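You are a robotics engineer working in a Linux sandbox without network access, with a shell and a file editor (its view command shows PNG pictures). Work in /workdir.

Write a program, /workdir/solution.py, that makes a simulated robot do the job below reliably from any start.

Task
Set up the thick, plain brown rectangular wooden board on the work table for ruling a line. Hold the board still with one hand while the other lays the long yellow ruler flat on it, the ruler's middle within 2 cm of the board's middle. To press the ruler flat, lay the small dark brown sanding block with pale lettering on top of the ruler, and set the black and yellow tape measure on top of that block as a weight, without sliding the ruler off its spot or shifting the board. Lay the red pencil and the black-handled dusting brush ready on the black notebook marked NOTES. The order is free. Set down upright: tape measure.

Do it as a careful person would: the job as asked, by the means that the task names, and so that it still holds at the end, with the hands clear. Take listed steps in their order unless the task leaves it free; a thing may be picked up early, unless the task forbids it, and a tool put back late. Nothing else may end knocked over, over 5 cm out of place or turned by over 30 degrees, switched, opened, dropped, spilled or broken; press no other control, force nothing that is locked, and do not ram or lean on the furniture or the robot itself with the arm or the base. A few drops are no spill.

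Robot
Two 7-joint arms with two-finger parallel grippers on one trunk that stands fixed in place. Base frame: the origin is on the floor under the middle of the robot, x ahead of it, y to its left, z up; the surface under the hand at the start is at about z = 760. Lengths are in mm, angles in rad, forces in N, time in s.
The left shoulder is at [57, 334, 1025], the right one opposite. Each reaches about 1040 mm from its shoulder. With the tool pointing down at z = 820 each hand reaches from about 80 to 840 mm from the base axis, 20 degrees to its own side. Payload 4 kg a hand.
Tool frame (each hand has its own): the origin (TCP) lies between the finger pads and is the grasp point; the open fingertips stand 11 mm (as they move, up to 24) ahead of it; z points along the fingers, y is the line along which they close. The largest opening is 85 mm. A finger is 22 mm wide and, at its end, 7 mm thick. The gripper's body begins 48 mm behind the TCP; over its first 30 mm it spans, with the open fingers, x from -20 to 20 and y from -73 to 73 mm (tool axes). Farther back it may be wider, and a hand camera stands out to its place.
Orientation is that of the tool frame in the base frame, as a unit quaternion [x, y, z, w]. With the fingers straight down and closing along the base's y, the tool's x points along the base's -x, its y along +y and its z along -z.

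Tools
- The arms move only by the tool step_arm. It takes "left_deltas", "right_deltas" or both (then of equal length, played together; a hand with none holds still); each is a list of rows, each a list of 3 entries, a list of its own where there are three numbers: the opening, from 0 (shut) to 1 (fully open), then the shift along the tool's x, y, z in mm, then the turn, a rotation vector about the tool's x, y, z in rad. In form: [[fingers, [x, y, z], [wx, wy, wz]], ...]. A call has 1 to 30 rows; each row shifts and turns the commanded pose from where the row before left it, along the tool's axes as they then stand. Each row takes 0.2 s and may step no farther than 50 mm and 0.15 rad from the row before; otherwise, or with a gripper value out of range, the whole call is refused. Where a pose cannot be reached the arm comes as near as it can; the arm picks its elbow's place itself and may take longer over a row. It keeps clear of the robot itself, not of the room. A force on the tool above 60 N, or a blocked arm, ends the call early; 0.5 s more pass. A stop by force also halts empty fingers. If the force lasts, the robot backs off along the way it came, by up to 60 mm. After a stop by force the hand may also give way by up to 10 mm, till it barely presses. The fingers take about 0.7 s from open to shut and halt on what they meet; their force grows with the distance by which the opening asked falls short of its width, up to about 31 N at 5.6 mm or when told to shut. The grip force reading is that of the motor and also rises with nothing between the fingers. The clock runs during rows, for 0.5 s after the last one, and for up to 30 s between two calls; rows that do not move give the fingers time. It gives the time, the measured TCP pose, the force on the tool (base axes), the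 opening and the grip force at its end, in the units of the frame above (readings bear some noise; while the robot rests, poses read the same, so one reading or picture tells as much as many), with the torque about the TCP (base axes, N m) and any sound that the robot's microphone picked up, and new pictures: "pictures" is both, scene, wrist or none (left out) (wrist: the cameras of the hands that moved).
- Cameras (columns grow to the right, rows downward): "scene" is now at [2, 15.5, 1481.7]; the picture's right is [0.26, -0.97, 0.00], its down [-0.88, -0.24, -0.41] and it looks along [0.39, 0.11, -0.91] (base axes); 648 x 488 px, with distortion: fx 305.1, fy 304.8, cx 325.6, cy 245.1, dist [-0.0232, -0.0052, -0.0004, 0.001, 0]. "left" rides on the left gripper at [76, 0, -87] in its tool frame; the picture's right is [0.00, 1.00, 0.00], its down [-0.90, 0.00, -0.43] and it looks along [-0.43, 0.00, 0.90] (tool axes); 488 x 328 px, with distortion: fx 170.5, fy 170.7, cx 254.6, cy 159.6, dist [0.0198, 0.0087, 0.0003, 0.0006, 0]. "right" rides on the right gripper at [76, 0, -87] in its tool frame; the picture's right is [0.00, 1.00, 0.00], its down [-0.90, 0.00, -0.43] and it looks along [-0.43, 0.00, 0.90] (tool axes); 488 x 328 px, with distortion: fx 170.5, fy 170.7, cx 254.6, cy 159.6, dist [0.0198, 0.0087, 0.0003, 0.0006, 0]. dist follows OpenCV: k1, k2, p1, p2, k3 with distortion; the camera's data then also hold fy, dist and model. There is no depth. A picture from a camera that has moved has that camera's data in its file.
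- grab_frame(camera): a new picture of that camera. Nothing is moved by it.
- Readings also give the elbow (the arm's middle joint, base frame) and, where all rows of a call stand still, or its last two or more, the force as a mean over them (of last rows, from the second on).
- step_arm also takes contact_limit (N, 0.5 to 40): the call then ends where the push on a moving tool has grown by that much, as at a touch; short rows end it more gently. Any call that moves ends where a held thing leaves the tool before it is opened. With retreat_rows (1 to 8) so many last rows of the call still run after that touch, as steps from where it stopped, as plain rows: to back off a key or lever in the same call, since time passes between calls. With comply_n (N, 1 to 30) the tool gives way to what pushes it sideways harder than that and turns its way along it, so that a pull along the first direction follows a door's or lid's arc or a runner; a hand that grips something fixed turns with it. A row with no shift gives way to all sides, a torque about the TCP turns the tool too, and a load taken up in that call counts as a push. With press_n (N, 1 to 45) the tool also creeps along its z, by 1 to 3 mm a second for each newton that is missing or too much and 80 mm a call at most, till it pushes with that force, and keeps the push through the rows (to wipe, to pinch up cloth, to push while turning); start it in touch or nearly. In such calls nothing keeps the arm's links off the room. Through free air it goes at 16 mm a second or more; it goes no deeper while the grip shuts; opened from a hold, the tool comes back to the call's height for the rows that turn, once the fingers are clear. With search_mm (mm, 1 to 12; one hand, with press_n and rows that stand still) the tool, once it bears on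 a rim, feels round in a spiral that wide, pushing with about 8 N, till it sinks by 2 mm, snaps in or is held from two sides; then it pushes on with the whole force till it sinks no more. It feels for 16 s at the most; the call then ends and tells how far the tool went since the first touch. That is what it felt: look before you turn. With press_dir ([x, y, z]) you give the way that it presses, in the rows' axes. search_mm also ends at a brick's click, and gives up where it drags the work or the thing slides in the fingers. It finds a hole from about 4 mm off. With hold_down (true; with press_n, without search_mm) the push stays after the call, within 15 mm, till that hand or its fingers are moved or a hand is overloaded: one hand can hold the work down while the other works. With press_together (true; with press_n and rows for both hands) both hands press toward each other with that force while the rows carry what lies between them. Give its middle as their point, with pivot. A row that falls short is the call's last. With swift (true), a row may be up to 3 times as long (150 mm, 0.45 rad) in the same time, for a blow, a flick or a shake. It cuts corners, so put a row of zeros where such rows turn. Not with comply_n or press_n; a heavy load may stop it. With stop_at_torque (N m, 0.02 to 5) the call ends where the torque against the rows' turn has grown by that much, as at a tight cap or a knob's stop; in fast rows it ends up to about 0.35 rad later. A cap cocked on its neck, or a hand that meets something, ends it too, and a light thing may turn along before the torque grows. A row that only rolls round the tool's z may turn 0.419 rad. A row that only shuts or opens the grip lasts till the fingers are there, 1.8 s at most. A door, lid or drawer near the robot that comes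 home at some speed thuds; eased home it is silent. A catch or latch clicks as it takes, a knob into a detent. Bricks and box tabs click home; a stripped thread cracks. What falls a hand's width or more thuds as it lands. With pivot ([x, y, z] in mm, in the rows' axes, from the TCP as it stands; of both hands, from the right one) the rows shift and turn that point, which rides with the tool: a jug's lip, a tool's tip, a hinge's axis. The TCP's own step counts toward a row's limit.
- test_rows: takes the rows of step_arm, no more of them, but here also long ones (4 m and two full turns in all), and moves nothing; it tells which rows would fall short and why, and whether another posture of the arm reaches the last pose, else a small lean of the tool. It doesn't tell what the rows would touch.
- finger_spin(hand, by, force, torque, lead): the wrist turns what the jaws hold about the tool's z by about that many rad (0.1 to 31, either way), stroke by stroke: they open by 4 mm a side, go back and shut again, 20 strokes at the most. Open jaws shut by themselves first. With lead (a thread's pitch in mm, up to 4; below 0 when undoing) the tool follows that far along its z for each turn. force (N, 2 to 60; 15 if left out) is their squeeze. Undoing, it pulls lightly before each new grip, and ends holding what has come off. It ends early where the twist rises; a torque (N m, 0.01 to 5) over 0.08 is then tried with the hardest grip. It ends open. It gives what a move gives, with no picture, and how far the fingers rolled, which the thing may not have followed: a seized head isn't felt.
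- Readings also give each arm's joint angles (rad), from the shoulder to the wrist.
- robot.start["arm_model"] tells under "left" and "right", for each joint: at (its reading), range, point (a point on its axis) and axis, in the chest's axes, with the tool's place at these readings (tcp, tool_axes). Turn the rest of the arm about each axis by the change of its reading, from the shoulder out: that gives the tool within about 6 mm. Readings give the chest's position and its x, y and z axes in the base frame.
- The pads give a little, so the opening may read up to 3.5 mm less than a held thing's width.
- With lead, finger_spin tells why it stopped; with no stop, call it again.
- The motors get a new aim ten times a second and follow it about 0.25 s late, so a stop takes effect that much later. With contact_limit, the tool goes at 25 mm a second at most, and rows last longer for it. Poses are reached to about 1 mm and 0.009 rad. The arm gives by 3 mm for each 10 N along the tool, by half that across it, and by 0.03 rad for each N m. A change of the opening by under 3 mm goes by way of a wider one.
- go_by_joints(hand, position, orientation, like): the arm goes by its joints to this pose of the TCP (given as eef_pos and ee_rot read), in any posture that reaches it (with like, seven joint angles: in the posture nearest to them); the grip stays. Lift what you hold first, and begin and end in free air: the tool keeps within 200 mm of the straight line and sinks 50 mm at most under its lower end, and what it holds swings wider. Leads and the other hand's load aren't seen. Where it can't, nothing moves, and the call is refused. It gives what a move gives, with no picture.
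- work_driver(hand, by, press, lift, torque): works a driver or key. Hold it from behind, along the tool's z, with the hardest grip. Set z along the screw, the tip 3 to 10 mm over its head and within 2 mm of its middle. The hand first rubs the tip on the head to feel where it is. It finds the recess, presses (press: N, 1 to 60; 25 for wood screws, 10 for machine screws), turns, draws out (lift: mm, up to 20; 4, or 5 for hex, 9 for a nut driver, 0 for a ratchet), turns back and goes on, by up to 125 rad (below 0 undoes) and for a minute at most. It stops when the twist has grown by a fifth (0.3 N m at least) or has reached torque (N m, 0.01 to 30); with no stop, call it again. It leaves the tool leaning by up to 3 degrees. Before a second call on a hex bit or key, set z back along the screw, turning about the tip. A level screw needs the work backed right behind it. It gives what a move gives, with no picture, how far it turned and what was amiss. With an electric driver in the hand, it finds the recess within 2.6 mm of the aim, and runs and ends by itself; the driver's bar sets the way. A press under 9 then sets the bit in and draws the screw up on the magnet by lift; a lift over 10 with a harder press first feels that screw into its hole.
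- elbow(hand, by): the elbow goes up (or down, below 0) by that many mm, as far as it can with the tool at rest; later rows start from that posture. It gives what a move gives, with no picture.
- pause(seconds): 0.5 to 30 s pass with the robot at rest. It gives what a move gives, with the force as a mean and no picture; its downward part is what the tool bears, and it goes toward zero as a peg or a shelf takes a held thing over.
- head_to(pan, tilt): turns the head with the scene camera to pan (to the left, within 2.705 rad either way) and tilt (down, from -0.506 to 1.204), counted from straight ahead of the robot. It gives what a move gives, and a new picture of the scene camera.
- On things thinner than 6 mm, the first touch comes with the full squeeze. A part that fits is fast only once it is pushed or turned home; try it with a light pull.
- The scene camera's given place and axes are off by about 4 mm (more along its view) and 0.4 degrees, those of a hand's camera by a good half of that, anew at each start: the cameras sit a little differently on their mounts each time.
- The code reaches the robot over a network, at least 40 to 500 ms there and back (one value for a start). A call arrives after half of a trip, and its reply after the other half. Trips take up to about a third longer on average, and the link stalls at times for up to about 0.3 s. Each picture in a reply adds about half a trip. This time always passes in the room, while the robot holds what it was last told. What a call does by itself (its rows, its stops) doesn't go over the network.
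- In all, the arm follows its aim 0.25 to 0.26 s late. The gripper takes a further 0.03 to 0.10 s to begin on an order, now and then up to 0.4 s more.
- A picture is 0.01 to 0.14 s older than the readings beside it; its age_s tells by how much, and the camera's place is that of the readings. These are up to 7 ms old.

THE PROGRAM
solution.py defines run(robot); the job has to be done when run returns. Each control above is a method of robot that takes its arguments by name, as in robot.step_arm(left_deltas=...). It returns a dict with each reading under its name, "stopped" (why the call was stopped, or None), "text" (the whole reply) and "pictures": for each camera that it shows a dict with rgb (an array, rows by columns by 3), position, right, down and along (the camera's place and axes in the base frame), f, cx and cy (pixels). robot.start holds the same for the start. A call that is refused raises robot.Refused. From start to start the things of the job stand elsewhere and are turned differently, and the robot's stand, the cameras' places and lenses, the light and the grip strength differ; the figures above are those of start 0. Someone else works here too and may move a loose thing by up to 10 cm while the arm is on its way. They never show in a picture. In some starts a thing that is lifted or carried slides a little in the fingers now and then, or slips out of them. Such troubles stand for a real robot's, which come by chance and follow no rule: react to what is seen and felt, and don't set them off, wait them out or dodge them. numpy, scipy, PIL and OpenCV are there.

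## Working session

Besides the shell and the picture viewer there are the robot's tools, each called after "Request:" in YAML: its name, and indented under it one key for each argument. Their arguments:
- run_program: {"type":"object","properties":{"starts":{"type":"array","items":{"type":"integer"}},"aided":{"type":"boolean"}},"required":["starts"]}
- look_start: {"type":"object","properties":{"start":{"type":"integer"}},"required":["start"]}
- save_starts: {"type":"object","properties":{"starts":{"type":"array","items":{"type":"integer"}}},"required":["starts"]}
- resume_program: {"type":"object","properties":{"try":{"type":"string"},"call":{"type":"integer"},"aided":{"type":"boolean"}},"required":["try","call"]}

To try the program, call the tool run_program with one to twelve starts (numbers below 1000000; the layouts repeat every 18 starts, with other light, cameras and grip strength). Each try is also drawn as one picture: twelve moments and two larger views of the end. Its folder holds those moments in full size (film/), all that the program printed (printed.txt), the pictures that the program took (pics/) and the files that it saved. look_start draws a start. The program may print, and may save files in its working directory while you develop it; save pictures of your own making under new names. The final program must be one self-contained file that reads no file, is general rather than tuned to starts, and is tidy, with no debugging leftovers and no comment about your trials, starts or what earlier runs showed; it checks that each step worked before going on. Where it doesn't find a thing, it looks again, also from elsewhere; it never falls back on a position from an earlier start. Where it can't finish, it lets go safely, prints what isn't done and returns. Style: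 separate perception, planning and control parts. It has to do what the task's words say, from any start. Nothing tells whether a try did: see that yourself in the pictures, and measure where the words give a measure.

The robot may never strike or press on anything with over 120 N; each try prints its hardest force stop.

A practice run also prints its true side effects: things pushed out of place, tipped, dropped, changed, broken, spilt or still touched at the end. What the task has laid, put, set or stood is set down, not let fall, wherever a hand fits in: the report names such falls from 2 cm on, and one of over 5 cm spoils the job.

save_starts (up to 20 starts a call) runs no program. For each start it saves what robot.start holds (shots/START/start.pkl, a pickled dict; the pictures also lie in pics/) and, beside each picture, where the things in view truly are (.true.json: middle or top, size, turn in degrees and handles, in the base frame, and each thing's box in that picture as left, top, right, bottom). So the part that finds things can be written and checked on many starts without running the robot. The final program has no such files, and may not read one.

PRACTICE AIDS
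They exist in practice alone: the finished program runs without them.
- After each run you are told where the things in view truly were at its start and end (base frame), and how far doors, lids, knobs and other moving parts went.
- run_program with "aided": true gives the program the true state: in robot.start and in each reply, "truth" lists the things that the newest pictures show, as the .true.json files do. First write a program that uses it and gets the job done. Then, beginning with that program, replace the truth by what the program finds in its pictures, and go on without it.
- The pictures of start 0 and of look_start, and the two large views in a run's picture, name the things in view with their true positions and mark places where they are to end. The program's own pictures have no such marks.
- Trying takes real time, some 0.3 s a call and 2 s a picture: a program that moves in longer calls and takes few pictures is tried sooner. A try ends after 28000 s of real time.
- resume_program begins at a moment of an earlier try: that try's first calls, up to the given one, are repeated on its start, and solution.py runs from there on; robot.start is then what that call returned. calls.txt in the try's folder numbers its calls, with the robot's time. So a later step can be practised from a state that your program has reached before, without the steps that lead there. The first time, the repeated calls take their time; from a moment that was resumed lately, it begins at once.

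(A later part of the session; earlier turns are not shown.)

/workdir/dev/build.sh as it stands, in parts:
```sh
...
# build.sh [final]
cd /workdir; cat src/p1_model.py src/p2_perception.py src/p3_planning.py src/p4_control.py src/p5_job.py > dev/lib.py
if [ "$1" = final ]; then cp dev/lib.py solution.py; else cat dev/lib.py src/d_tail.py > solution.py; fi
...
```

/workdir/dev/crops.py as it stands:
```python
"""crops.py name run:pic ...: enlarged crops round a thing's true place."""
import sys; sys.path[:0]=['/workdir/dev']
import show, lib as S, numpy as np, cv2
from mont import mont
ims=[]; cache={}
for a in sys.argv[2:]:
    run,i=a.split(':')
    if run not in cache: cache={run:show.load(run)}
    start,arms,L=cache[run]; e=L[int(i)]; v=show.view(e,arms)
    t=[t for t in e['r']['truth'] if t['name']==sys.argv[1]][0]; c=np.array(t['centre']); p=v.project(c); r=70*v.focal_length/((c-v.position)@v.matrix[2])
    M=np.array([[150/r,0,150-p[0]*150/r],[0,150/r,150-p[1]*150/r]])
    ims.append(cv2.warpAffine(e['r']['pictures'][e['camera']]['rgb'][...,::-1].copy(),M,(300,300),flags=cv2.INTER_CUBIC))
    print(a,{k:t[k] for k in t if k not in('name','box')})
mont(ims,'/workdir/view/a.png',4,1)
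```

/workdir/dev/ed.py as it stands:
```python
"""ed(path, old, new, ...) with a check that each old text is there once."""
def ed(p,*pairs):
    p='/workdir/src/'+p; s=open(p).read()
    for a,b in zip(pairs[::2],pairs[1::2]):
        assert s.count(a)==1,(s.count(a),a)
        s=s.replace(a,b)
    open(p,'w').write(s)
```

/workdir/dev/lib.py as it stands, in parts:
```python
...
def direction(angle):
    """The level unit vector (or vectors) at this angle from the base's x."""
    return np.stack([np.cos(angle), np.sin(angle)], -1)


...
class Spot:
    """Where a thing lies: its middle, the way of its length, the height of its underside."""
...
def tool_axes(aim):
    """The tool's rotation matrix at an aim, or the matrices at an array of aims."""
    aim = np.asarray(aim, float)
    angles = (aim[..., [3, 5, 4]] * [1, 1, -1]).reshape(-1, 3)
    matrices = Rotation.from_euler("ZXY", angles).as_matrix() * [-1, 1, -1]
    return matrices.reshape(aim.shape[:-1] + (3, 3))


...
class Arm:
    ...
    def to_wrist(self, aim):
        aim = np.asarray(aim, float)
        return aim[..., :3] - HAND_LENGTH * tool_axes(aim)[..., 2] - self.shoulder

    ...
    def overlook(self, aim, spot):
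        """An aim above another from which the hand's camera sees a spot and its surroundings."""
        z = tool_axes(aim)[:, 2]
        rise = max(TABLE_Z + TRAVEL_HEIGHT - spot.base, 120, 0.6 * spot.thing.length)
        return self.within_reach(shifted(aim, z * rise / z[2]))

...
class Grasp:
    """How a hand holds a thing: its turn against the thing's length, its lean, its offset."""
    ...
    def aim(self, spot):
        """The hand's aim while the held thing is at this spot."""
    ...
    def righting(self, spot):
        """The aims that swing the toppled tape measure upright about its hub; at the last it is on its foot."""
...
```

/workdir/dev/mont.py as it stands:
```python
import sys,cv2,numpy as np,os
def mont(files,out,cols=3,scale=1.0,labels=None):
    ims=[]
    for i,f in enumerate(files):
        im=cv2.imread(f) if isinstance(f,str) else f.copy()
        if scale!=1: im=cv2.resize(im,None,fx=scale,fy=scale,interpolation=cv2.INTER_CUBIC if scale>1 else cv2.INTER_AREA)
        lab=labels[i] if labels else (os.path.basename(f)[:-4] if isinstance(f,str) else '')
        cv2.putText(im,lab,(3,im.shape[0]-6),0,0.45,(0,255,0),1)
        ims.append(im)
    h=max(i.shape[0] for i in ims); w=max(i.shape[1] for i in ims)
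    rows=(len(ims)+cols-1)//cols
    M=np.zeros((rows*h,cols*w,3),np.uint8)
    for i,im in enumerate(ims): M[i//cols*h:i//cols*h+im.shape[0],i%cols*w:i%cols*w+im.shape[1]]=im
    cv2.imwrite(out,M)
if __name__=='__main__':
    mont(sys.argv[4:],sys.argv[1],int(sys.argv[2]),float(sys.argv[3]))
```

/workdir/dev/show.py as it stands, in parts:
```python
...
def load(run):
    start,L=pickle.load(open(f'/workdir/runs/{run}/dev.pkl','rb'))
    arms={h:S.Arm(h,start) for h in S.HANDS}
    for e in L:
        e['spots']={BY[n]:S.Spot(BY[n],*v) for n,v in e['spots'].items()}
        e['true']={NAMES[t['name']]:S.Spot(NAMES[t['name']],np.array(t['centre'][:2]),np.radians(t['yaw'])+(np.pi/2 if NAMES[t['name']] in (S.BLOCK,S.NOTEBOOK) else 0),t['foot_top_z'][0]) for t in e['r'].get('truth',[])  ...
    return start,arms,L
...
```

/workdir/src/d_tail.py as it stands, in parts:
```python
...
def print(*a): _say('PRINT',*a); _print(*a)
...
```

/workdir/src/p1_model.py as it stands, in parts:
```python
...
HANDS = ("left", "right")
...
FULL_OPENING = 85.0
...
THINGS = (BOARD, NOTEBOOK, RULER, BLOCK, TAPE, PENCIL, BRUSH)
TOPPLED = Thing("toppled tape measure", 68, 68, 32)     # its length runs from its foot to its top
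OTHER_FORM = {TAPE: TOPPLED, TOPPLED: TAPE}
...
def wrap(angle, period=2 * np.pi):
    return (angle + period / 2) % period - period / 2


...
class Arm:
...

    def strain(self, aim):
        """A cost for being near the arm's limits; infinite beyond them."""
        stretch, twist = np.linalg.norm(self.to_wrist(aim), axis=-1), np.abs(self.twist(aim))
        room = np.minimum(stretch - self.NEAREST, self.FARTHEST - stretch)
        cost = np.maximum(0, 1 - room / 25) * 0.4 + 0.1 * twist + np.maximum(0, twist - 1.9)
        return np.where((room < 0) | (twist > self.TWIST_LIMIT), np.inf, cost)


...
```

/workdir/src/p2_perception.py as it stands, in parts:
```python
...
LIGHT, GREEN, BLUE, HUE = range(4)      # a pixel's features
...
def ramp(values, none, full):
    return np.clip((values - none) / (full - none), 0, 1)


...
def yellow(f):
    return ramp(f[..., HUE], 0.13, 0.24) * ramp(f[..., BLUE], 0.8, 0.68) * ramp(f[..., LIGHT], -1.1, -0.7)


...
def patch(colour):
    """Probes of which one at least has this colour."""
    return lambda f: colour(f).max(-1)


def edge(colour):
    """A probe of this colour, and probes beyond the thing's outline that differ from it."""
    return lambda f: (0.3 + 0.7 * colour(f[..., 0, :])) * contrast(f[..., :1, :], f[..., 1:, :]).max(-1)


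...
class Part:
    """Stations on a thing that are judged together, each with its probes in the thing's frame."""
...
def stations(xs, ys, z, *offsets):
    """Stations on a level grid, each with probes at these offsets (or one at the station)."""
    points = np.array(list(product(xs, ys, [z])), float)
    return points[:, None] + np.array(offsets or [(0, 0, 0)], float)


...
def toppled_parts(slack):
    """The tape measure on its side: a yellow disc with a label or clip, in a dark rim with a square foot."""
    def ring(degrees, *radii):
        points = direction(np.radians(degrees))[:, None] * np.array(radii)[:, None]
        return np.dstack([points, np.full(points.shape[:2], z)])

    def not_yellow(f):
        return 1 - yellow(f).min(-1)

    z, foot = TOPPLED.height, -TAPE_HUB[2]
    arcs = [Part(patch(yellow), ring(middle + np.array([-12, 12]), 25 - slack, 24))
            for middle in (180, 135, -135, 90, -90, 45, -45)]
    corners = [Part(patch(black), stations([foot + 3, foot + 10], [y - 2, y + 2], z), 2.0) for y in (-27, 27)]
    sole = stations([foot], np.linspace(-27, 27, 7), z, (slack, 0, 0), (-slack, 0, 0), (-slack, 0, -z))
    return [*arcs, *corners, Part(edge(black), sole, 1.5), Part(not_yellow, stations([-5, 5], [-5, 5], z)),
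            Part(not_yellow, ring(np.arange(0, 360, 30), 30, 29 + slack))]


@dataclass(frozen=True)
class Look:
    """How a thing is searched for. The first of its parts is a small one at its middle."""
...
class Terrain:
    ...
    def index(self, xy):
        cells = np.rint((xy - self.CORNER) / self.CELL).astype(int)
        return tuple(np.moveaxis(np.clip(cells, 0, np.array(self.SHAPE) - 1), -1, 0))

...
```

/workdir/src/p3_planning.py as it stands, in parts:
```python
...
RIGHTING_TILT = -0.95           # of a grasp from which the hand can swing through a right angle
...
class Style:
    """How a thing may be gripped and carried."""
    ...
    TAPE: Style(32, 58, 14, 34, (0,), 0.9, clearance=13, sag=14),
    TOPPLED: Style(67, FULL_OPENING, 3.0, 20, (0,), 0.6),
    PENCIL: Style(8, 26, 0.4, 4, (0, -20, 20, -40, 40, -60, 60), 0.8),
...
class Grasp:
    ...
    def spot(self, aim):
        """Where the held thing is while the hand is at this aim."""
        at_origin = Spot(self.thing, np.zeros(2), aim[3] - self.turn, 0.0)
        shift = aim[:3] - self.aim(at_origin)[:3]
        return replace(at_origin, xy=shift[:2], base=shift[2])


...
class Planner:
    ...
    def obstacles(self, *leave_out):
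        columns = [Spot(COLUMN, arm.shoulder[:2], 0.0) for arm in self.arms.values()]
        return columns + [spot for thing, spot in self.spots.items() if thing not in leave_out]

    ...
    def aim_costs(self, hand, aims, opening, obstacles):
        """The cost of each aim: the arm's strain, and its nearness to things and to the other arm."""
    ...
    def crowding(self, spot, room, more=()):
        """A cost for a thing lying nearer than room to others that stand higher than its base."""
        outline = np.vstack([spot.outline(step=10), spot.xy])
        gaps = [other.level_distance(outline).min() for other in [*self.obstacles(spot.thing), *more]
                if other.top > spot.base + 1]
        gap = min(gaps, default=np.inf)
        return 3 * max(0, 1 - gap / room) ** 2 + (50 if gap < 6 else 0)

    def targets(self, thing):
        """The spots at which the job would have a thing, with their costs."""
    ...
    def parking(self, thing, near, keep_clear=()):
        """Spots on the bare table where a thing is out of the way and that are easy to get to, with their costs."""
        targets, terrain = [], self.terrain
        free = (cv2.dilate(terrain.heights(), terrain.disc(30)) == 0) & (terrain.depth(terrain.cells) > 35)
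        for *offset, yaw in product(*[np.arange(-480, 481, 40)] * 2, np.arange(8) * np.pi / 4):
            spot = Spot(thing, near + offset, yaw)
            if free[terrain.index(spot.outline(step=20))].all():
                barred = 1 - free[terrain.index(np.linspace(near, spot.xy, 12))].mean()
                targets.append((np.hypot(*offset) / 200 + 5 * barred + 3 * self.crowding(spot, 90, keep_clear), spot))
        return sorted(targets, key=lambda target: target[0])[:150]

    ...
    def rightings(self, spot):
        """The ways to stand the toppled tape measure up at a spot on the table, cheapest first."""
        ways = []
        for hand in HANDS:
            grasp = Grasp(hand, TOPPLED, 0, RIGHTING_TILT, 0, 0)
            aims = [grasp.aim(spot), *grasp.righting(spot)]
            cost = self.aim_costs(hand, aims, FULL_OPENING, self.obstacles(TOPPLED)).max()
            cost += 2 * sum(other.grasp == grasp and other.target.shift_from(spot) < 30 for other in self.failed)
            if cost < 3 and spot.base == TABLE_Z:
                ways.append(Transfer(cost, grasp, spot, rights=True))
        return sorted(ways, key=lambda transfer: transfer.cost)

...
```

```bash
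cd /workdir && grep -E "PLAN|CANNOT|SHORT|MISSED|PRINT|fingers|POSTURE|ODD" runs/027_start202/log.txt | grep -v -- "-> 85" | cut -c1-150 | sed -n 17,75p; python3 - <<'E'
import sys; sys.path[:0]=['/workdir/dev']
import show, numpy as np
np.set_printoptions(suppress=True,linewidth=220,precision=2)
start,arms,L=show.load('027_start202')
m=start['arm_model']['left']
for k in m: print(k,np.array(m[k]).round(2).tolist())
E
python3 dev/crops.py "tape measure" 027_start202:3 027_start202:5 027_start202:10 027_start202:21 >/dev/null
```

```text
[ 344.2 #75] PRINT Setback: the fingers did not close on the toppled tape measure.
[ 347.5 #78] PLAN toppled tape measure 1.0 left [ 0.   -0.95  0.    0.  ] to [492. 218.] 270 760.0 hold None
[ 351.6 #79] SHORT as far as the arm can: row 9 (row 9: joint 6 at its end (1 is at the shoulder); short by 8.0 mm and 0.035 rad) right_eef_pos: [277.
[ 363.9 #86] fingers left 0 -> 72.0 25.8
[ 365.0 #87] PRINT Setback: the fingers did not close on the toppled tape measure.
[ 395.7 #100] PLAN toppled tape measure 1.0 left [ 0.   -0.95  0.    0.  ] to [524. 221.] 271 760.0 hold None
[ 411.2 #104] PRINT Setback: the toppled tape measure has moved.
[ 416.2 #107] CANNOT left [521.97 225.35 796.43   4.71   0.62   0.  ]
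[ 424.4 #108] POSTURE left [-0.06  0.65  1.66  1.62  2.5  -1.59 -2.42]
[ 444.3 #109] PLAN toppled tape measure 2.0 right [ 0.   -0.24  0.    0.  ] to [482.  60.] 225 760.0 hold None
[ 453.1 #113] PRINT Setback: the toppled tape measure has moved.
[ 464.2 #117] PLAN toppled tape measure 1.1 left [ 0.   -0.95  0.    0.  ] to [522. 224.] 274 760.0 hold None
[ 471.8 #120] SHORT as far as the arm can: row 1 (row 1: joint 6 at its end (1 is at the shoulder); short by 21.0 mm and 0.035 rad) right_eef_pos: [27
[ 471.8 #120] MISSED left [ -15.88 -175.26   96.56    0.05    0.03    0.02] [ 0.98  1.22  0.53  0.55  0.23  2.05 -2.21]
[ 471.8 #120] PRINT Setback: the toppled tape measure is out of reach.
[ 477.9 #121] PLAN toppled tape measure 2.0 right [ 0.   -0.24  0.    0.  ] to [485.  59.] 225 760.0 hold None
[ 497.1 #129] fingers right 0 -> 72.0 25.8
[ 498.2 #130] PRINT Setback: the fingers did not close on the toppled tape measure.
[ 508.2 #134] PLAN toppled tape measure 3.0 left [ 0.   -0.95  0.    0.  ] to [524. 224.] 269 760.0 hold None
[ 518.2 #137] SHORT hed as far as the arm can: row 11 (row 11: the arm would meet the robot's body; short by 8.0 mm and 0.14 rad) right_eef_pos: [280.
[ 518.2 #137] MISSED left [ -11.29 -127.     63.16    2.43    0.     -0.01] [ 1.66  0.87  1.08  2.15  1.16  0.14 -2.33]
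[ 518.2 #137] PRINT Setback: the toppled tape measure is out of reach.
[ 525.7 #139] PLAN toppled tape measure 1.6 right [ 3.14 -0.08  0.    0.  ] to [486. 180.] 90 760.0 hold None
[ 531.8 #141] PRINT Setback: the toppled tape measure has moved.
[ 539.6 #142] PLAN toppled tape measure 2.0 left [0.   0.24 0.   0.  ] to [489. 223.] 225 760.0 hold None
[ 555.8 #150] fingers left 0 -> 71.8 25.3
[ 556.9 #151] PRINT Setback: the fingers did not close on the toppled tape measure.
[ 586.3 #164] PLAN toppled tape measure 1.0 left [ 0.   -0.95  0.    0.  ] to [565. 221.] 269 760.0 hold None
[ 601.9 #168] PRINT Setback: the toppled tape measure has moved.
[ 609.1 #171] CANNOT left [561.48 223.1  796.43   4.73   0.62   0.  ]
[ 609.1 #171] CANNOT left [521.58 217.36 779.84   3.93   0.     0.  ]
[ 609.1 #171] CANNOT left [521.24 217.02 781.97   3.93  -0.24   0.  ]
[ 609.1 #171] CANNOT left [521.58 217.36 779.84   2.36   0.     0.  ]
[ 609.1 #171] PLAN toppled tape measure 1.6 left [3.14 0.24 0.   0.  ] to [522. 217.] 225 760.0 hold None
[ 626.6 #179] fingers left 0 -> 71.9 25.6
[ 627.7 #180] PRINT Setback: the fingers did not close on the toppled tape measure.
[ 631.1 #183] CANNOT left [560.05 223.21 796.43   4.74   0.62   0.  ]
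[ 631.1 #183] CANNOT left [520.18 217.47 779.84   3.93   0.     0.  ]
[ 631.1 #183] CANNOT left [519.84 217.13 781.97   3.93  -0.24   0.  ]
[ 631.1 #183] CANNOT left [520.18 217.47 779.84   2.36   0.     0.  ]
[ 631.1 #183] CANNOT left [519.84 217.81 781.97   2.36  -0.24   0.  ]
[ 631.1 #183] CANNOT left [520.15 217.44 780.66   3.93  -0.08   0.  ]
[ 639.2 #184] POSTURE left [-0.04  0.55  1.55  1.62  2.59 -1.51 -2.52]
[ 639.2 #184] PRINT Setback: it found no way there; nothing moved.
[ 639.2 #184] CANNOT left [560.05 223.21 796.43   4.74   0.62   0.  ]
[ 639.2 #184] CANNOT left [520.18 217.47 779.84   3.93   0.     0.  ]
[ 639.2 #184] CANNOT left [519.84 217.13 781.97   3.93  -0.24   0.  ]
[ 639.2 #184] CANNOT left [520.18 217.47 779.84   2.36   0.     0.  ]
[ 639.2 #184] CANNOT left [519.84 217.81 781.97   2.36  -0.24   0.  ]
[ 639.2 #184] CANNOT left [520.15 217.44 780.66   3.93  -0.08   0.  ]
[ 639.2 #184] PLAN toppled tape measure 1.7 right [ 0.   -0.48  0.    0.  ] to [520. 217.] 225 760.0 hold None
[ 660.1 #192] fingers right 0 -> 72.0 25.4
[ 661.2 #193] PRINT Setback: the fingers did not close on the toppled tape measure.
[ 697.2 #207] CANNOT left [601.77 226.26 796.43   4.72   0.62   0.  ]
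[ 697.2 #207] CANNOT left [521.48 220.17 781.97   3.93  -0.24   0.  ]
[ 697.2 #207] CANNOT left [521.48 180.17 781.97   3.93  -0.24   0.  ]
[ 697.2 #207] CANNOT left [521.82 220.51 779.84   3.93   0.     0.  ]
[ 697.2 #207] CANNOT left [521.82 180.51 779.84   3.93   0.     0.  ]
[ 697.2 #207] CANNOT left [521.25 219.94 782.44   3.93  -0.32   0.  ]
at [-0.1, 0.37, -0.44, 1.49, 0.16, 1.32, 2.78]
range [[-3.05, 3.05], [-2.2, 2.2], [-3.05, 3.05], [0.03, 2.53], [-3.05, 3.05], [-2.04, 2.04], [-3.05, 3.05]]
point [[60.0, 330.0, -128.4], [59.5, 335.3, 0.0], [133.6, 349.0, 196.5], [206.4, 350.3, 394.0], [393.4, 273.1, 343.2], [489.3, 236.7, 316.8], [489.3, 236.5, 149.4]]
axis [[0.0, 0.0, -1.0], [-0.1, 1.0, 0.0], [0.36, 0.03, 0.93], [0.31, 0.94, -0.15], [0.91, -0.34, -0.25], [0.35, 0.94, -0.0], [0.0, -0.0, -1.0]]Traceback (most recent call last):
  File "<stdin>", line 6, in <module>
numpy._core._exceptions._UFuncOutputCastingError: Cannot cast ufunc 'multiply' output from dtype('float64') to dtype('bool') with casting rule 'same_kind'
```

View /workdir/view/a.png

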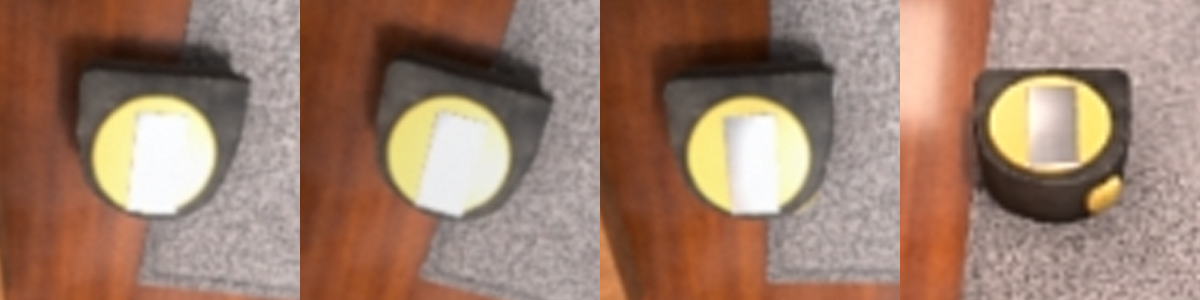

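```bash
cd /workdir && cat > /tmp/k.py <<'E'
import sys; sys.path[:0]=['/workdir/dev']
import lib as S, show, numpy as np
from scipy.spatial.transform import Rotation as R
np.set_printoptions(suppress=True,linewidth=220,precision=2)
start,arms,L=show.load('027_start202')
def joints(arm,aim):
    w=arm.to_wrist(aim); d=np.linalg.norm(w); r=np.array([*w[:2],0])/np.linalg.norm(w[:2]); t=np.cross(S.UP,r)
    p=np.arccos(np.clip((d*d+315**2-421**2)/(2*d*315),-1,1))-np.arcsin(w[2]/d)
    f=np.cos(p)*r-np.sin(p)*S.UP; x,y,z=S.tool_axes(aim).T
    n=np.cross(f,z); j6=np.arctan2(np.linalg.norm(n),f@z); n/=np.linalg.norm(n)
    j5=np.arctan2(np.cross(t,n)@f,t@n); j7=np.arctan2(np.cross(n,-y)@z,n@-y)
    return np.array([j5,j6,j7])
for e in L[1:24:3]:
    h=e['camera']
    if h=='scene': continue
    r=e['r']; ax=R.from_quat(r[h+'_ee_rot']).as_matrix(); hd,ro,ti=R.from_matrix(ax*[-1,1,-1]).as_euler('ZXY')
    print(h,round(-ti,2),joints(arms[h],np.array([*r[h+'_eef_pos'],hd,-ti,ro])),np.array(r[h+'_joint angles']))
arm=arms['left']; g=S.Grasp('left',S.TOPPLED,0,-0.95,0,0)
for d in (350,450,550,650):
    for rel in (180,160,140,120,100,80,60):
        az=-0.4; s=S.Spot(S.TOPPLED,arm.shoulder[:2]+d*S.direction(az),az+np.radians(rel))
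        aims=[arm.overlook(g.aim(s),s),g.aim(s),*g.righting(s)]; J=np.array([joints(arm,a) for a in aims]); D=np.linalg.norm(arm.to_wrist(np.array(aims)),axis=1)
        print(d,rel,'reach',D.min().round(),D.max().round(),'j5',J[:,0].min().round(1),J[:,0].max().round(1),'j6',J[:,1].min().round(1),J[:,1].max().round(1),'j7',J[[0,1,6,-1],2])
E
python3 /tmp/k.py
```

```text
left 0.0 [ 0.    0.99 -0.27] [ 0.34  0.25  0.09  1.91 -0.02  0.99 -0.24]
right 0.01 [-0.01  1.58 -0.87] [ 0.85  1.1  -0.62  0.5   0.55  1.63  0.72]
right 0.0 [-0.    1.58 -0.73] [ 0.85  1.1  -0.6   0.5   0.53  1.63  0.58]
right 0.0 [-0.    1.55 -0.58] [ 0.82  1.08 -0.6   0.55  0.52  1.6   0.41]
left 0.0 [0.   0.95 1.26] [ 0.15  0.35 -0.13  1.84  0.06  0.95  1.21]
left -0.0 [-0.    1.05  0.25] [ 0.32  0.29  0.05  1.8  -0.02  1.05  0.27]
left -0.0 [-0.    0.74 -1.86] [ 0.57  0.61  0.48  1.84 -0.39  0.79 -1.5 ]
left -0.95 [ 0.66  1.5  -2.6 ] [ 1.11  1.13  0.81  1.43  0.09  1.3  -2.11]
350 180 reach 100.0 537.0 j5 -3.1 0.0 j6 0.1 2.8 j7 [ 3.14 -3.14  0.    0.  ]
350 160 reach 144.0 530.0 j5 -2.5 0.1 j6 0.2 1.6 j7 [ 2.93 -2.34  0.63  0.15]
350 140 reach 227.0 508.0 j5 -1.9 0.3 j6 0.3 1.3 j7 [ 2.84 -2.64  1.13  0.29]
350 120 reach 306.0 473.0 j5 -1.4 0.4 j6 0.4 1.4 j7 [ 2.71 -3.05  1.52  0.39]
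350 100 reach 357.0 538.0 j5 -1.0 0.6 j6 0.5 1.6 j7 [2.64 2.97 1.84 0.45]
350 80 reach 356.0 634.0 j5 -0.7 0.9 j6 0.5 1.9 j7 [2.6  2.85 2.12 0.43]
350 60 reach 304.0 713.0 j5 -0.5 1.3 j6 0.4 2.2 j7 [2.57 2.84 2.39 0.26]
450 180 reach 198.0 637.0 j5 -3.1 0.0 j6 0.1 1.6 j7 [-3.14 -3.14  0.    0.  ]
450 160 reach 230.0 629.0 j5 -2.5 0.1 j6 0.2 1.6 j7 [ 2.81 -2.85  0.51  0.2 ]
450 140 reach 305.0 606.0 j5 -1.9 0.3 j6 0.4 1.5 j7 [ 2.73 -3.01  0.97  0.39]
450 120 reach 390.0 568.0 j5 -1.4 0.4 j6 0.6 1.4 j7 [2.56 2.95 1.37 0.53]
450 100 reach 451.0 594.0 j5 -1.0 0.6 j6 0.7 1.7 j7 [2.46 2.73 1.71 0.64]
450 80 reach 452.0 706.0 j5 -0.7 0.8 j6 0.7 2.1 j7 [2.35 2.65 2.02 0.68]
450 60 reach 392.0 721.0 j5 -0.5 1.2 j6 0.6 2.3 j7 [2.45 2.67 2.31 0.62]
550 180 reach 270.0 737.0 j5 -3.1 3.1 j6 0.1 2.2 j7 [3.14 3.14 0.   0.  ]
550 160 reach 270.0 729.0 j5 -2.5 0.2 j6 0.3 2.1 j7 [ 2.77 -3.11  0.46  0.29]
550 140 reach 367.0 704.0 j5 -1.9 0.3 j6 0.5 1.8 j7 [2.59 2.95 0.89 0.51]
550 120 reach 478.0 664.0 j5 -1.3 0.4 j6 0.7 1.6 j7 [2.4  2.66 1.27 0.69]
550 100 reach 548.0 661.0 j5 -1.0 0.6 j6 0.9 1.8 j7 [2.25 2.49 1.62 0.82]
550 80 reach 547.0 721.0 j5 -0.8 0.7 j6 0.9 2.1 j7 [2.2  2.43 1.94 0.91]
550 60 reach 485.0 721.0 j5 -0.6 1.0 j6 0.7 2.2 j7 [2.39 2.41 2.25 0.94]
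650 180 reach 270.0 837.0 j5 -0.0 3.1 j6 0.1 2.2 j7 [ 3.14  3.14 -0.    0.  ]
650 160 reach 280.0 828.0 j5 -2.5 0.2 j6 0.3 2.2 j7 [2.77 2.95 0.42 0.34]
650 140 reach 428.0 802.0 j5 -1.8 0.4 j6 0.6 2.1 j7 [2.42 2.63 0.82 0.66]
650 120 reach 568.0 761.0 j5 -1.2 0.5 j6 0.9 2.0 j7 [2.21 2.36 1.2  0.95]
650 100 reach 644.0 721.0 j5 -0.9 0.6 j6 1.1 1.9 j7 [1.97 2.21 1.55 1.05]
650 80 reach 644.0 741.0 j5 -0.9 0.7 j6 1.1 2.1 j7 [2.15 1.96 1.87 1.14]
650 60 reach 580.0 810.0 j5 -0.8 0.8 j6 0.9 2.2 j7 [2.34 2.17 2.19 1.23]
```

```bash
cd /workdir && python3 - <<'E'
import sys; sys.path[:0]=['dev']
from ed import ed
ed('p1_model.py','68, 68, 32)','68, 72, 32)',
'''    def strain(self, aim):''','''    def swing_strain(self, spot):
        """A cost for leaning far to both ends of a thing, which only goes well across the arm at a middle reach."""
        x, y = spot.xy - self.shoulder[:2]
        return ((np.hypot(x, y) - 540) / 60) ** 2 + ((abs(wrap(spot.yaw - np.arctan2(y, x))) - 1.75) / 0.25) ** 2

    def strain(self, aim):''')
ed('p2_perception.py','''    def not_yellow(f):
        return 1 - yellow(f).min(-1)

''','''    def glossy_yellow(f):
        return np.maximum(yellow(f), 0.7 * ramp(f[..., LIGHT], 0.6, 0.8)).max(-1)

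    def not_yellow(f):
        return 1 - yellow(f).min(-1)

''','Part(patch(yellow), ring(middle','Part(glossy_yellow, ring(middle')
ed('p3_planning.py','TOPPLED: Style(67,','TOPPLED: Style(72,',
'''        for hand in HANDS:
            grasp = Grasp(hand, TOPPLED, 0, RIGHTING_TILT, 0, 0)
            aims = [grasp.aim(spot), *grasp.righting(spot)]
            cost = self.aim_costs(hand, aims, FULL_OPENING, self.obstacles(TOPPLED)).max()
''','''        for hand, arm in self.arms.items():
            grasp = Grasp(hand, TOPPLED, 0, RIGHTING_TILT, 0, 0)
            aims = [grasp.aim(spot), *grasp.righting(spot)]
            cost = arm.swing_strain(spot) + self.aim_costs(hand, aims, FULL_OPENING, self.obstacles(TOPPLED)).max()
''',
'''                targets.append((np.hypot(*offset) / 200 + 5 * barred + 3 * self.crowding(spot, 90, keep_clear), spot))
''','''                cost = np.hypot(*offset) / 200 + 5 * barred + 3 * self.crowding(spot, 90, keep_clear)
                if thing is TOPPLED:
                    cost += min(arm.swing_strain(spot) for arm in self.arms.values())
                targets.append((cost, spot))
''')
E
dev/build.sh; python3 dev/ev_topple.py lying 027_start202 026_start208 | cut -c1-110; python3 dev/ev_topple.py up '026_start20[0134567]' '021*' > /tmp/up.txt; wc -l /tmp/up.txt; sort -k7,7r /tmp/up.txt | head -5
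```

```text
026_start208:26  tilt  94 up 0.94/1.00 lying 0.96/1.00 fit 0.96 [-2.9 -0.9] 91 790.0 1.4s
026_start208:28  tilt  94 up 0.67/0.89 lying 0.71/0.62 fit 0.95 [-71.3   7.8] 148 760.0 1.6s
026_start208:30  tilt  94 up 0.76/1.00 lying 0.97/1.00 fit 0.97 [-5.4 -1.9] 87 790.0 1.3s
026_start208:31  tilt  94 up 0.83/1.00 lying 0.99/1.00 fit 0.99 [-4.8 -0.9] 91 790.0 1.4s
026_start208:32  tilt  94 up 0.72/1.00 lying 0.93/1.00 fit 0.93 [-6.1 -3.6] 91 790.0 1.4s
026_start208:33  tilt  94 up 0.73/1.00 lying 0.95/1.00 fit 0.95 [-3.1 -4.1] 88 790.0 1.4s
026_start208:35  tilt  94 up 0.74/1.00 lying 0.96/1.00 fit 0.96 [-7.5 -4.2] 91 790.0 1.4s
026_start208:36  tilt  94 up 0.73/1.00 lying 0.93/1.00 fit 0.93 [-7.6 -4. ] 90 790.0 1.4s
026_start208:37  tilt  94 up 0.74/1.00 lying 0.95/1.00 fit 0.95 [-7.2 -4.4] 92 790.0 1.4s
026_start208:38  tilt  94 up 0.72/1.00 lying 0.94/1.00 fit 0.94 [-7.7 -4.7] 90 790.0 1.4s
027_start202:1   tilt  90 up 0.84/1.00 lying 1.00/1.00 fit 1.00 [-2.2  1.6] -90 760.0 1.0s
027_start202:2   tilt  90 up 0.74/1.00 lying 0.97/1.00 fit 0.97 [ 1.9 -0.5] -89 760.0 1.1s
027_start202:3   tilt  90 up 0.75/1.00 lying 0.94/1.00 fit 0.94 [4.9 1.9] -89 760.0 1.1s
027_start202:4   tilt  90 up 0.72/1.00 lying 0.93/1.00 fit 0.93 [5.  2.1] -88 760.0 1.1s
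027_start202:5   tilt  90 up 0.72/1.00 lying 0.94/1.00 fit 0.94 [5.1 2.3] -88 760.0 1.2s
027_start202:6   tilt  90 up 0.71/1.00 lying 0.93/1.00 fit 0.93 [5.  1.9] -90 760.0 1.2s
027_start202:7   tilt  90 up 0.71/1.00 lying 0.93/1.00 fit 0.93 [4.8 1.6] -91 760.0 1.2s
027_start202:9   tilt  90 up 0.73/1.00 lying 0.95/1.00 fit 0.95 [1.9 0.1] -90 760.0 1.1s
027_start202:10  tilt  90 up 0.75/1.00 lying 0.95/1.00 fit 0.95 [4.1 0.8] -87 760.0 1.2s
027_start202:11  tilt  90 up 0.74/0.99 lying 0.96/1.00 fit 0.96 [ 2.7 -0.7] -86 760.0 1.4s
95 /tmp/up.txt
026_start201:18  tilt   1 up 0.88/0.98 lying 0.85/1.00 fit 0.85 [6.8 0.8] -168 760.0 1.3s
026_start205:11  tilt   1 up 0.88/1.00 lying 0.84/1.00 fit 0.84 [  -9.8 -112.1] 8 760.0 1.1s
021_start106:11  tilt   1 up 0.86/1.00 lying 0.83/1.00 fit 0.83 [ -59.5 -129.1] 12 760.0 0.9s
026_start201:19  tilt   1 up 0.90/0.95 lying 0.79/0.95 fit 0.82 [12.8  1.6] 177 760.0 1.6s
026_start205:27  tilt   1 up 0.92/1.00 lying 0.78/1.00 fit 0.78 [ 54.1 152.7] -174 760.0 1.1s
```

```bash
cd /workdir && python3 - <<'E'
import sys; sys.path[:0]=['dev']
from ed import ed
ed('p2_perception.py','''    return [*arcs, *corners, Part(edge(black), sole, 1.5), Part(not_yellow, stations([-5, 5], [-5, 5], z)),
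            Part(not_yellow, ring(np.arange(0, 360, 30), 30, 29 + slack))]''','''    return [Part(not_yellow, stations([-5, 5], [-5, 5], z)), *arcs, *corners, Part(edge(black), sole, 1.5),
            Part(patch(yellow), ring(np.arange(45, 316, 30), 25 - slack, 24), 2.0),
            Part(not_yellow, ring(np.arange(0, 360, 30), 30, 29 + slack))]''')
s=open('src/p2_perception.py').read()
a=s.index('    return [Part(not_yellow, stations'); b=s.index('@dataclass(frozen=True)\nclass Look:')
s=s[:a]+'''    return [Part(patch(yellow), ring(np.arange(45, 316, 30), 25 - slack, 24), 2.0), *arcs, *corners,
            Part(edge(black), sole, 1.5), Part(not_yellow, stations([-5, 5], [-5, 5], z)),
            Part(not_yellow, ring(np.arange(0, 360, 30), 30, 29 + slack))]


'''+s[b:]
open('src/p2_perception.py','w').write(s)
E
dev/build.sh; python3 dev/ev_topple.py lying 027_start202 026_start202 026_start208 | cut -c1-60 | awk '{print $5,$7}' | tr '\n' ';'; python3 dev/ev_topple.py up '026_start20[0134567]' '021*' > /tmp/up.txt; wc -l /tmp/up.txt; sort -k7,7r /tmp/up.txt | head -4
```

```text
0.87/1.00 0.99/0.99;0.83/1.00 1.00/1.00;0.85/1.00 0.95/1.00;0.78/1.00 1.00/1.00;0.84/1.00 1.00/1.00;0.85/1.00 0.94/1.00;0.78/1.00 1.00/1.00;0.84/1.00 1.00/1.00;0.82/1.00 0.99/0.98;0.79/1.00 1.00/1.00;0.94/1.00 0.96/1.00;0.67/0.89 0.72/0.63;0.76/1.00 0.97/1.00;0.83/1.00 0.99/1.00;0.72/1.00 0.94/1.00;0.73/1.00 0.94/1.00;0.74/1.00 0.97/1.00;0.73/1.00 0.93/1.00;0.74/1.00 0.96/1.00;0.72/1.00 0.93/1.00;0.84/1.00 1.00/1.00;0.74/1.00 0.97/1.00;0.75/1.00 0.91/1.00;0.72/1.00 0.91/1.00;0.72/1.00 0.92/1.00;0.71/1.00 0.91/1.00;0.71/1.00 0.91/1.00;0.73/1.00 0.94/1.00;0.75/1.00 0.93/1.00;0.74/0.99 0.94/1.00;95 /tmp/up.txt
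026_start201:18  tilt   1 up 0.88/0.98 lying 0.84/1.00 fit 0.84 [7.2 0.8] -169 760.0 1.2s
026_start201:19  tilt   1 up 0.90/0.95 lying 0.79/0.95 fit 0.81 [13.2  1.7] 177 760.0 1.5s
021_start114:12  tilt   1 up 0.96/1.00 lying 0.75/1.00 fit 0.75 [-4.6  3.8] -156 760.0 1.1s
021_start114:13  tilt   1 up 0.99/1.00 lying 0.74/0.99 fit 0.74 [-3.9  1.4] -150 760.0 1.2s
```

Request:
resume_program:
  try: "026_start202"
  call: 73
  aided: true

```text
start 202: the program ran to its end; ended at 486 s after 149 calls; force stops 0; side effects: none; picture: runs/028_start202/film.png
truly, at the start (base frame, mm): ruler middle [289.0, 564.0, 761.0], turned -90.0 degrees; mahogany blank middle [269.0, 179.0, 775.0], turned 7.0 degrees; sanding block middle [785.0, -280.0, 766.0], turned -86.0 degrees; tape measure middle [395.0, 425.0, 793.0], turned -5.0 degrees; pencil middle [381.0, -37.0, 764.0], turned 94.0 degrees; notebook middle [258.0, -150.0, 766.0], turned 13.0 degrees; dusting brush middle [647.0, 157.0, 771.0], turned -15.0 degrees; oil spray button middle [661.0, -150.0, 877.0], slid to -0.0 (shut 0.0, open 5.0); long hex key middle [635.0, 333.0, 766.0], turned -67.0 degrees; wrench case lid middle [620.0, 357.0, 765.0], turned to 180.0 degrees (shut 0.0, open 180.0); long hex bit middle [675.0, 330.0, 783.0], turned -90.0 degrees; guitar pick middle [619.0, 364.0, 764.0], turned -85.0 degrees; long hex bit middle [683.0, 330.0, 783.0], turned -90.0 degrees; long hex bit middle [691.0, 330.0, 783.0], turned -90.0 degrees; microfibre cloth middle [591.0, -94.0, 778.0], its own corners [[521.0, -35.0, 793.0], [537.0, -167.0, 763.0], [679.0, -108.0, 777.0], [642.0, -43.0, 786.0]], 43% lying open; fretboard oil bottle middle [661.0, -150.0, 813.0], turned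 175.0 degrees
truly, at the end (base frame, mm): ruler middle [269.0, 177.0, 791.0], turned -157.0 degrees; mahogany blank middle [269.0, 179.0, 775.0], turned 7.0 degrees; sanding block middle [268.0, 176.0, 799.0], turned -67.0 degrees; tape measure middle [266.0, 172.0, 839.0], turned 23.0 degrees; pencil middle [255.0, -109.0, 777.0], turned 103.0 degrees; notebook middle [279.0, -96.0, 766.0], turned 13.0 degrees; dusting brush middle [307.0, -97.0, 784.0], turned -77.0 degrees; winder chuck middle [604.0, 546.0, 785.0], turned to -0.0 degrees (shut 0.0, open 360.0)
truly, parts that move: oil spray button slides from 0 (shut) to 5 (open) mm: -0 at the start, -0 to -0 on the way, -0 at the end; wrench case lid turns from 0 (shut) to 180 (open) degrees: 180 at the start, 180 to 180 on the way, 180 at the end; sanitiser lid turns from 0 (shut) to 100 (open) degrees: -0 at the start, -0 to -0 on the way, -0 at the end; sanitiser start button slides from 0 (shut) to 1 (open) mm: -0 at the start, -0 to -0 on the way, -0 at the end; file case lid turns from 0 (shut) to 180 (open) degrees: 180 at the start, 180 to 180 on the way, 180 at the end; winder chuck turns from 0 (shut) to 360 (open) degrees: -0 at the start, -0 to -0 on the way, -0 at the end; winder trigger slides from 0 (shut) to 4 (open) mm: -0 at the start, -0 to -0 on the way, -0 at the end; sixth tuning peg turns from 0 (shut) to 360 (open) degrees: 0 at the start, 0 to 0 on the way, 0 at the end
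Setback: the tape measure is not where it was.
Setback: the ruler slipped out of the fingers.
Done.
```

```bash
cd /workdir && cut -c1-150 runs/028_start202/log.txt | sed -n 9,200p | grep -v " pic " | grep -v -E "near (board|ruler|pencil|notebo|dustin|sandin)" | head -70
```

```text
[ 154.5 #3] PLAN tape measure 7.7 left [0. 0. 0. 0.] to [412. 712.] 270 760.0 hold None
[ 173.3 #5]   near tape m [426. 233.] 188 z760 sc 0.84 seen 1.00 fit 0.84 ERR [11.9 18. ] 6 dz 0 tilt 90
[ 173.3 #5]   FORM topple [414. 213.] 272 z760 sc 1.00 seen 1.00 fit 1.00 ERR [-1.5 -2.3] -90 dz 0 tilt 90
[ 173.3 #5] PRINT Setback: the tape measure is not where it was.
[ 183.6 #8]   near topple [416. 217.] 273 z760 sc 0.94 seen 1.00 fit 0.94 ERR [1.2 2.3] -89 dz 0 tilt 90
[ 197.0 #12] touch right 0.6 [0.06 1.53 0.   0.   0.  ]
[ 204.0 #14] FIND toppled tape measure
[ 206.3 #16]   near topple [440. 228.] 272 z760 sc 0.91 seen 1.00 fit 0.91 ERR [-0.5  5.7] -89 dz 0 tilt 90
[ 206.3 #16] PLAN toppled tape measure 4.3 right [0. 0. 0. 0.] to [480.  28.] 225 760.0 hold None
[ 209.7 #18]   near topple [442. 228.] 286 z760 sc 0.91 seen 1.00 fit 0.91 ERR [1.2 5.7] -75 dz 0 tilt 90
[ 212.8 #20]   near topple [443. 226.] 279 z760 sc 0.93 seen 1.00 fit 0.93 ERR [2.1 4.2] -82 dz 0 tilt 90
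[ 219.6 #22] touch right 1.3 [ 0.15  0.86 -0.   -0.    0.01]
[ 222.1 #24] fingers right 0 -> 73.5 25.4
[ 222.1 #24] path 265 top 77
[ 231.6 #27] touch right 0.4 [ 0.98  0.75 -0.    0.    0.  ]
[ 232.9 #28] fingers right 85.0 -> 85.3 0.2
[ 235.9 #31]   near topple [479.  28.] 228 z760 sc 0.97 seen 1.00 fit 0.97 ERR [-0.1  2.7] -80 dz 0 tilt 90
[ 241.6 #32] PLAN toppled tape measure 1.0 left [ 0.   -0.95  0.    0.  ] to [479.  28.] 228 760.0 hold None
[ 247.0 #34]   near topple [476.  25.] 219 z760 sc 0.94 seen 1.00 fit 0.94 ERR [ 0.1 -1.2] -89 dz 0 tilt 90
[ 250.6 #36]   near topple [475.  24.] 218 z760 sc 0.98 seen 0.97 fit 1.01 ERR [ 0.2 -3.2] -90 dz 0 tilt 90
[ 257.8 #38] touch left 0.0 [-0.33 -0.69 -0.01  0.   -0.  ]
[ 260.3 #40] fingers left 0 -> 72.2 26.0
[ 270.6 #43] touch left 3.9 [ 0.67 -0.57  0.    0.   -0.01]
[ 271.7 #44] fingers left 85.0 -> 85.2 0.0
[ 274.7 #46] FIND toppled tape measure
[ 277.0 #48]   near topple [497.  42.] 51 z760 sc 0.56 seen 1.00 fit 0.56 ERR [-0.9 29.2] -77 dz 0 tilt 1
[ 277.0 #48]   FORM tape m [478.  20.] 309 z760 sc 0.95 seen 1.00 fit 0.95 ERR [4.1 0.4] 1 dz 0 tilt 1
[ 286.1 #49] PLAN ruler 2.3 left [3.14 0.16 0.   0.  ] to [274. 183.] 8 790.0 hold [200.89 114.96 813.93   0.     0.     0.6 ]
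[ 303.0 #55] touch right -1.7 [ 0.14 -0.76  0.01  0.   -0.  ]
[ 305.2 #56] bearing 8.8
[ 320.3 #64] touch left 0.2 [-0.34 -0.03 -0.    0.    0.  ]
[ 322.8 #66] fingers left 0 -> 33.9 25.5
[ 322.8 #66] path 525 top 45
[ 327.9 #67] STOP step_arm stopped in row 20 (left hand): the held thing left the tool; the commanded pose is now the measured one
[ 327.9 #67] MISSED left [ 16.45 316.86 -27.29   0.78  -0.     0.  ] [-0.9   0.53 -0.31  2.21  0.2   0.58 -0.46]
[ 329.2 #68] fingers left 44 -> 44.2 0.2
[ 329.2 #68] PRINT Setback: the ruler slipped out of the fingers.
[ 335.3 #71] FIND ruler
[ 351.8 #76] PLAN ruler 2.7 left [3.14 0.   0.   0.  ] to [271. 178.] 22 790.0 hold [367.28 137.99 813.93   4.19   0.    -0.6 ]
[ 365.1 #81] touch right -1.7 [0.92 0.86 0.   0.   0.  ]
[ 367.4 #82] bearing 10.1
[ 381.4 #90] touch left 0.2 [-0.69  0.84  0.    0.   -0.  ]
[ 383.7 #92] fingers left 0 -> 34.1 26.4
[ 383.7 #92] path 405 top 46
[ 392.2 #94] bearing 9.5
[ 396.7 #96] touch left -0.0 [-0.18 -1.24  0.   -0.    0.  ]
[ 397.8 #97] fingers left 44 -> 44.0 0.1
[ 407.4 #102] PLAN sanding block 0.4 right [ 3.14 -0.16  0.    0.  ] to [270. 178.] 22 793.0 hold None
[ 419.9 #108] touch right 0.1 [-0.32 -0.03 -0.01  0.    0.  ]
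[ 422.6 #110] fingers right 0 -> 60.3 25.9
[ 422.6 #110] path 810 top 81
[ 431.1 #113]   inhand [-3.2 -0.2] 0.6 tilt 1
[ 437.0 #115] touch right 0.1 [ 0.54 -0.21 -0.   -0.    0.  ]
[ 438.1 #116] fingers right 76 -> 76.6 0.0
[ 447.5 #120] PLAN tape measure 0.3 left [3.14 0.   0.   0.  ] to [272. 177.] 23 806.0 hold None
[ 452.3 #122]   near tape m [478.  17.] 311 z760 sc 0.95 seen 1.00 fit 0.95 ERR [ 6.4 -1.6] 3 dz 0 tilt 1
[ 455.8 #124]   near tape m [479.  19.] 306 z760 sc 0.95 seen 0.99 fit 0.96 ERR [5.6 0.7] -2 dz 0 tilt 1
[ 462.2 #126] fingers left 0 -> 31.9 25.8
[ 462.2 #126] path 335 top 73
[ 467.6 #128]   inhand [-8.3 -0.2] 0.1 tilt 0
[ 473.8 #130] touch left -0.4 [ 0.26 -0.52 -0.    0.01  0.  ]
[ 474.9 #131] fingers left 48 -> 49.0 0.1
[ 478.2 #134]   near tape m [274. 172.] 18 z806 sc 0.96 seen 1.00 fit 0.96 ERR [ 7.3 -2.7] -5 dz 0 tilt 1
[ 478.2 #134] REVIEW
[ 485.6 #137]   near tape m [273. 178.] 26 z806 sc 0.93 seen 1.00 fit 0.93 ERR [8.6 3.4] 3 dz 0 tilt 1
[ 485.6 #137] PRINT Done.
```

View /workdir/runs/028_start202/film.png

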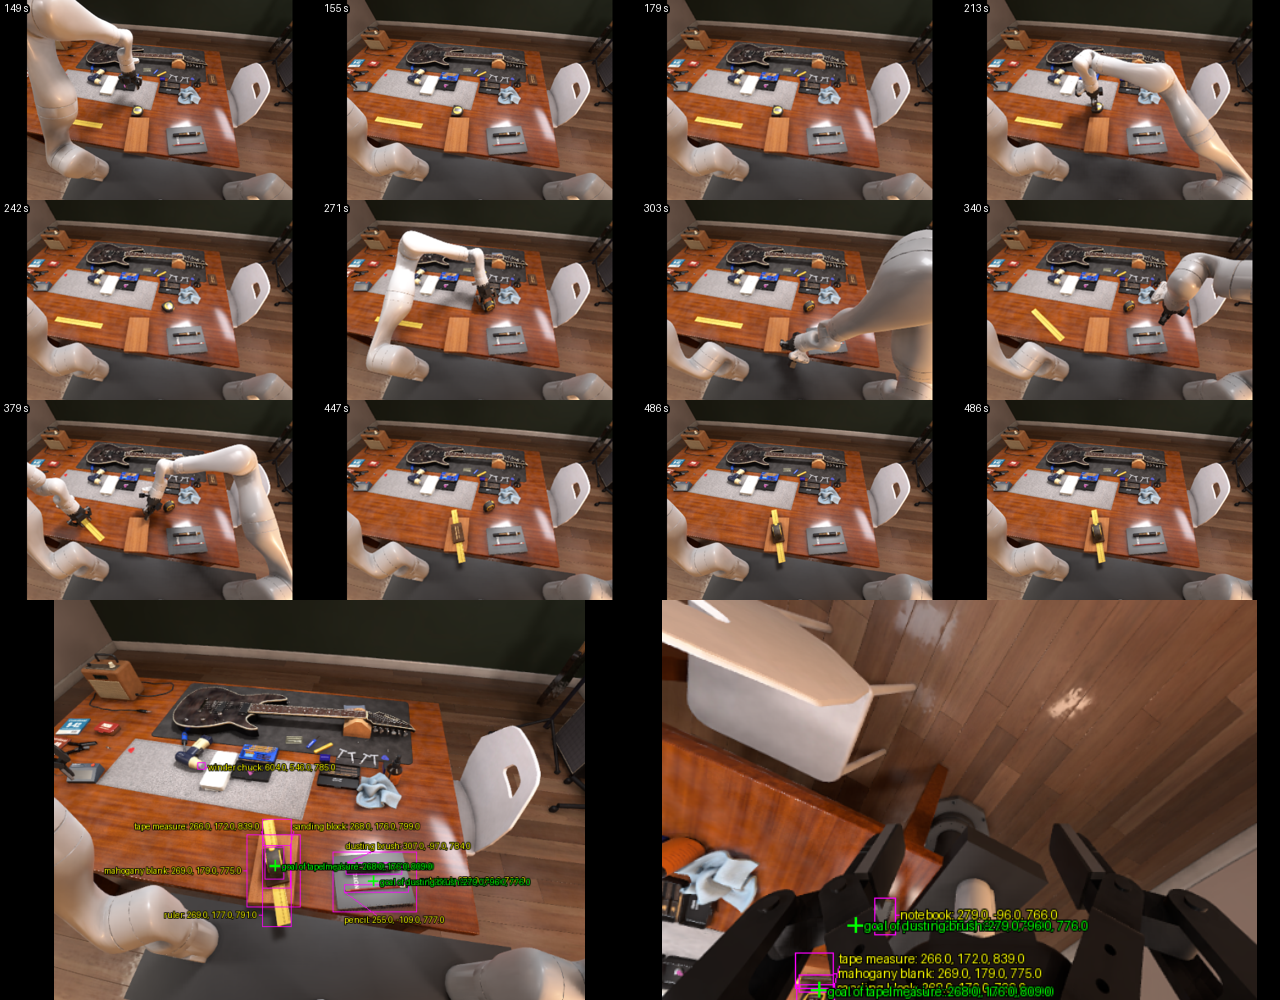

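```bash
cd /workdir && awk '$2>288 && $2<300' runs/026_start208/calls.txt; sed -n 1,40p dev/ev_wrist.py | cut -c1-200 | head -12; sed -n 1,8p dev/ev_scene.py | cut -c1-200
```

```text
123 291.4 s step_arm
124 291.6 s grab_frame
125 293.5 s step_arm
126 294.6 s step_arm
127 296.9 s step_arm
128 298.3 s step_arm
129 298.5 s grab_frame
import sys,time; sys.path[:0]=['/workdir/dev']
import lib as S, numpy as np, cv2
from data import *; from cam import plane; from mont import mont
from multiprocessing import Pool
cv2.setNumThreads(1)
tags=sys.argv[1].split(',')
items=[]
for L in logs(S,sys.argv[2] if len(sys.argv)>2 else '*'):
    arms={h:S.Arm(h,L[0]['r']) for h in S.HANDS}
    for e in L:
        if e['tag'] in tags and not (e['tag']=='low' and e['thing'] is S.RULER) and e['thing'] in e['seen'] and 'scene' not in e['r']['pictures']: items.append((e,arms))
COL={S.BOARD:S.light_wood,S.NOTEBOOK:S.grey,S.BLOCK:S.dark_wood,S.RULER:S.yellow}
import sys,time; sys.path[:0]=['/workdir/dev']
import lib as S, numpy as np, cv2
from data import *
from multiprocessing import Pool
cv2.setNumThreads(1)
names=sys.argv[1].split(',') if len(sys.argv)>1 and sys.argv[1]!='all' else ['BOARD','NOTEBOOK','RULER','BLOCK','TAPE','PENCIL','BRUSH']
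items=[]
for L in logs(S,'0[01][561]*'):
```

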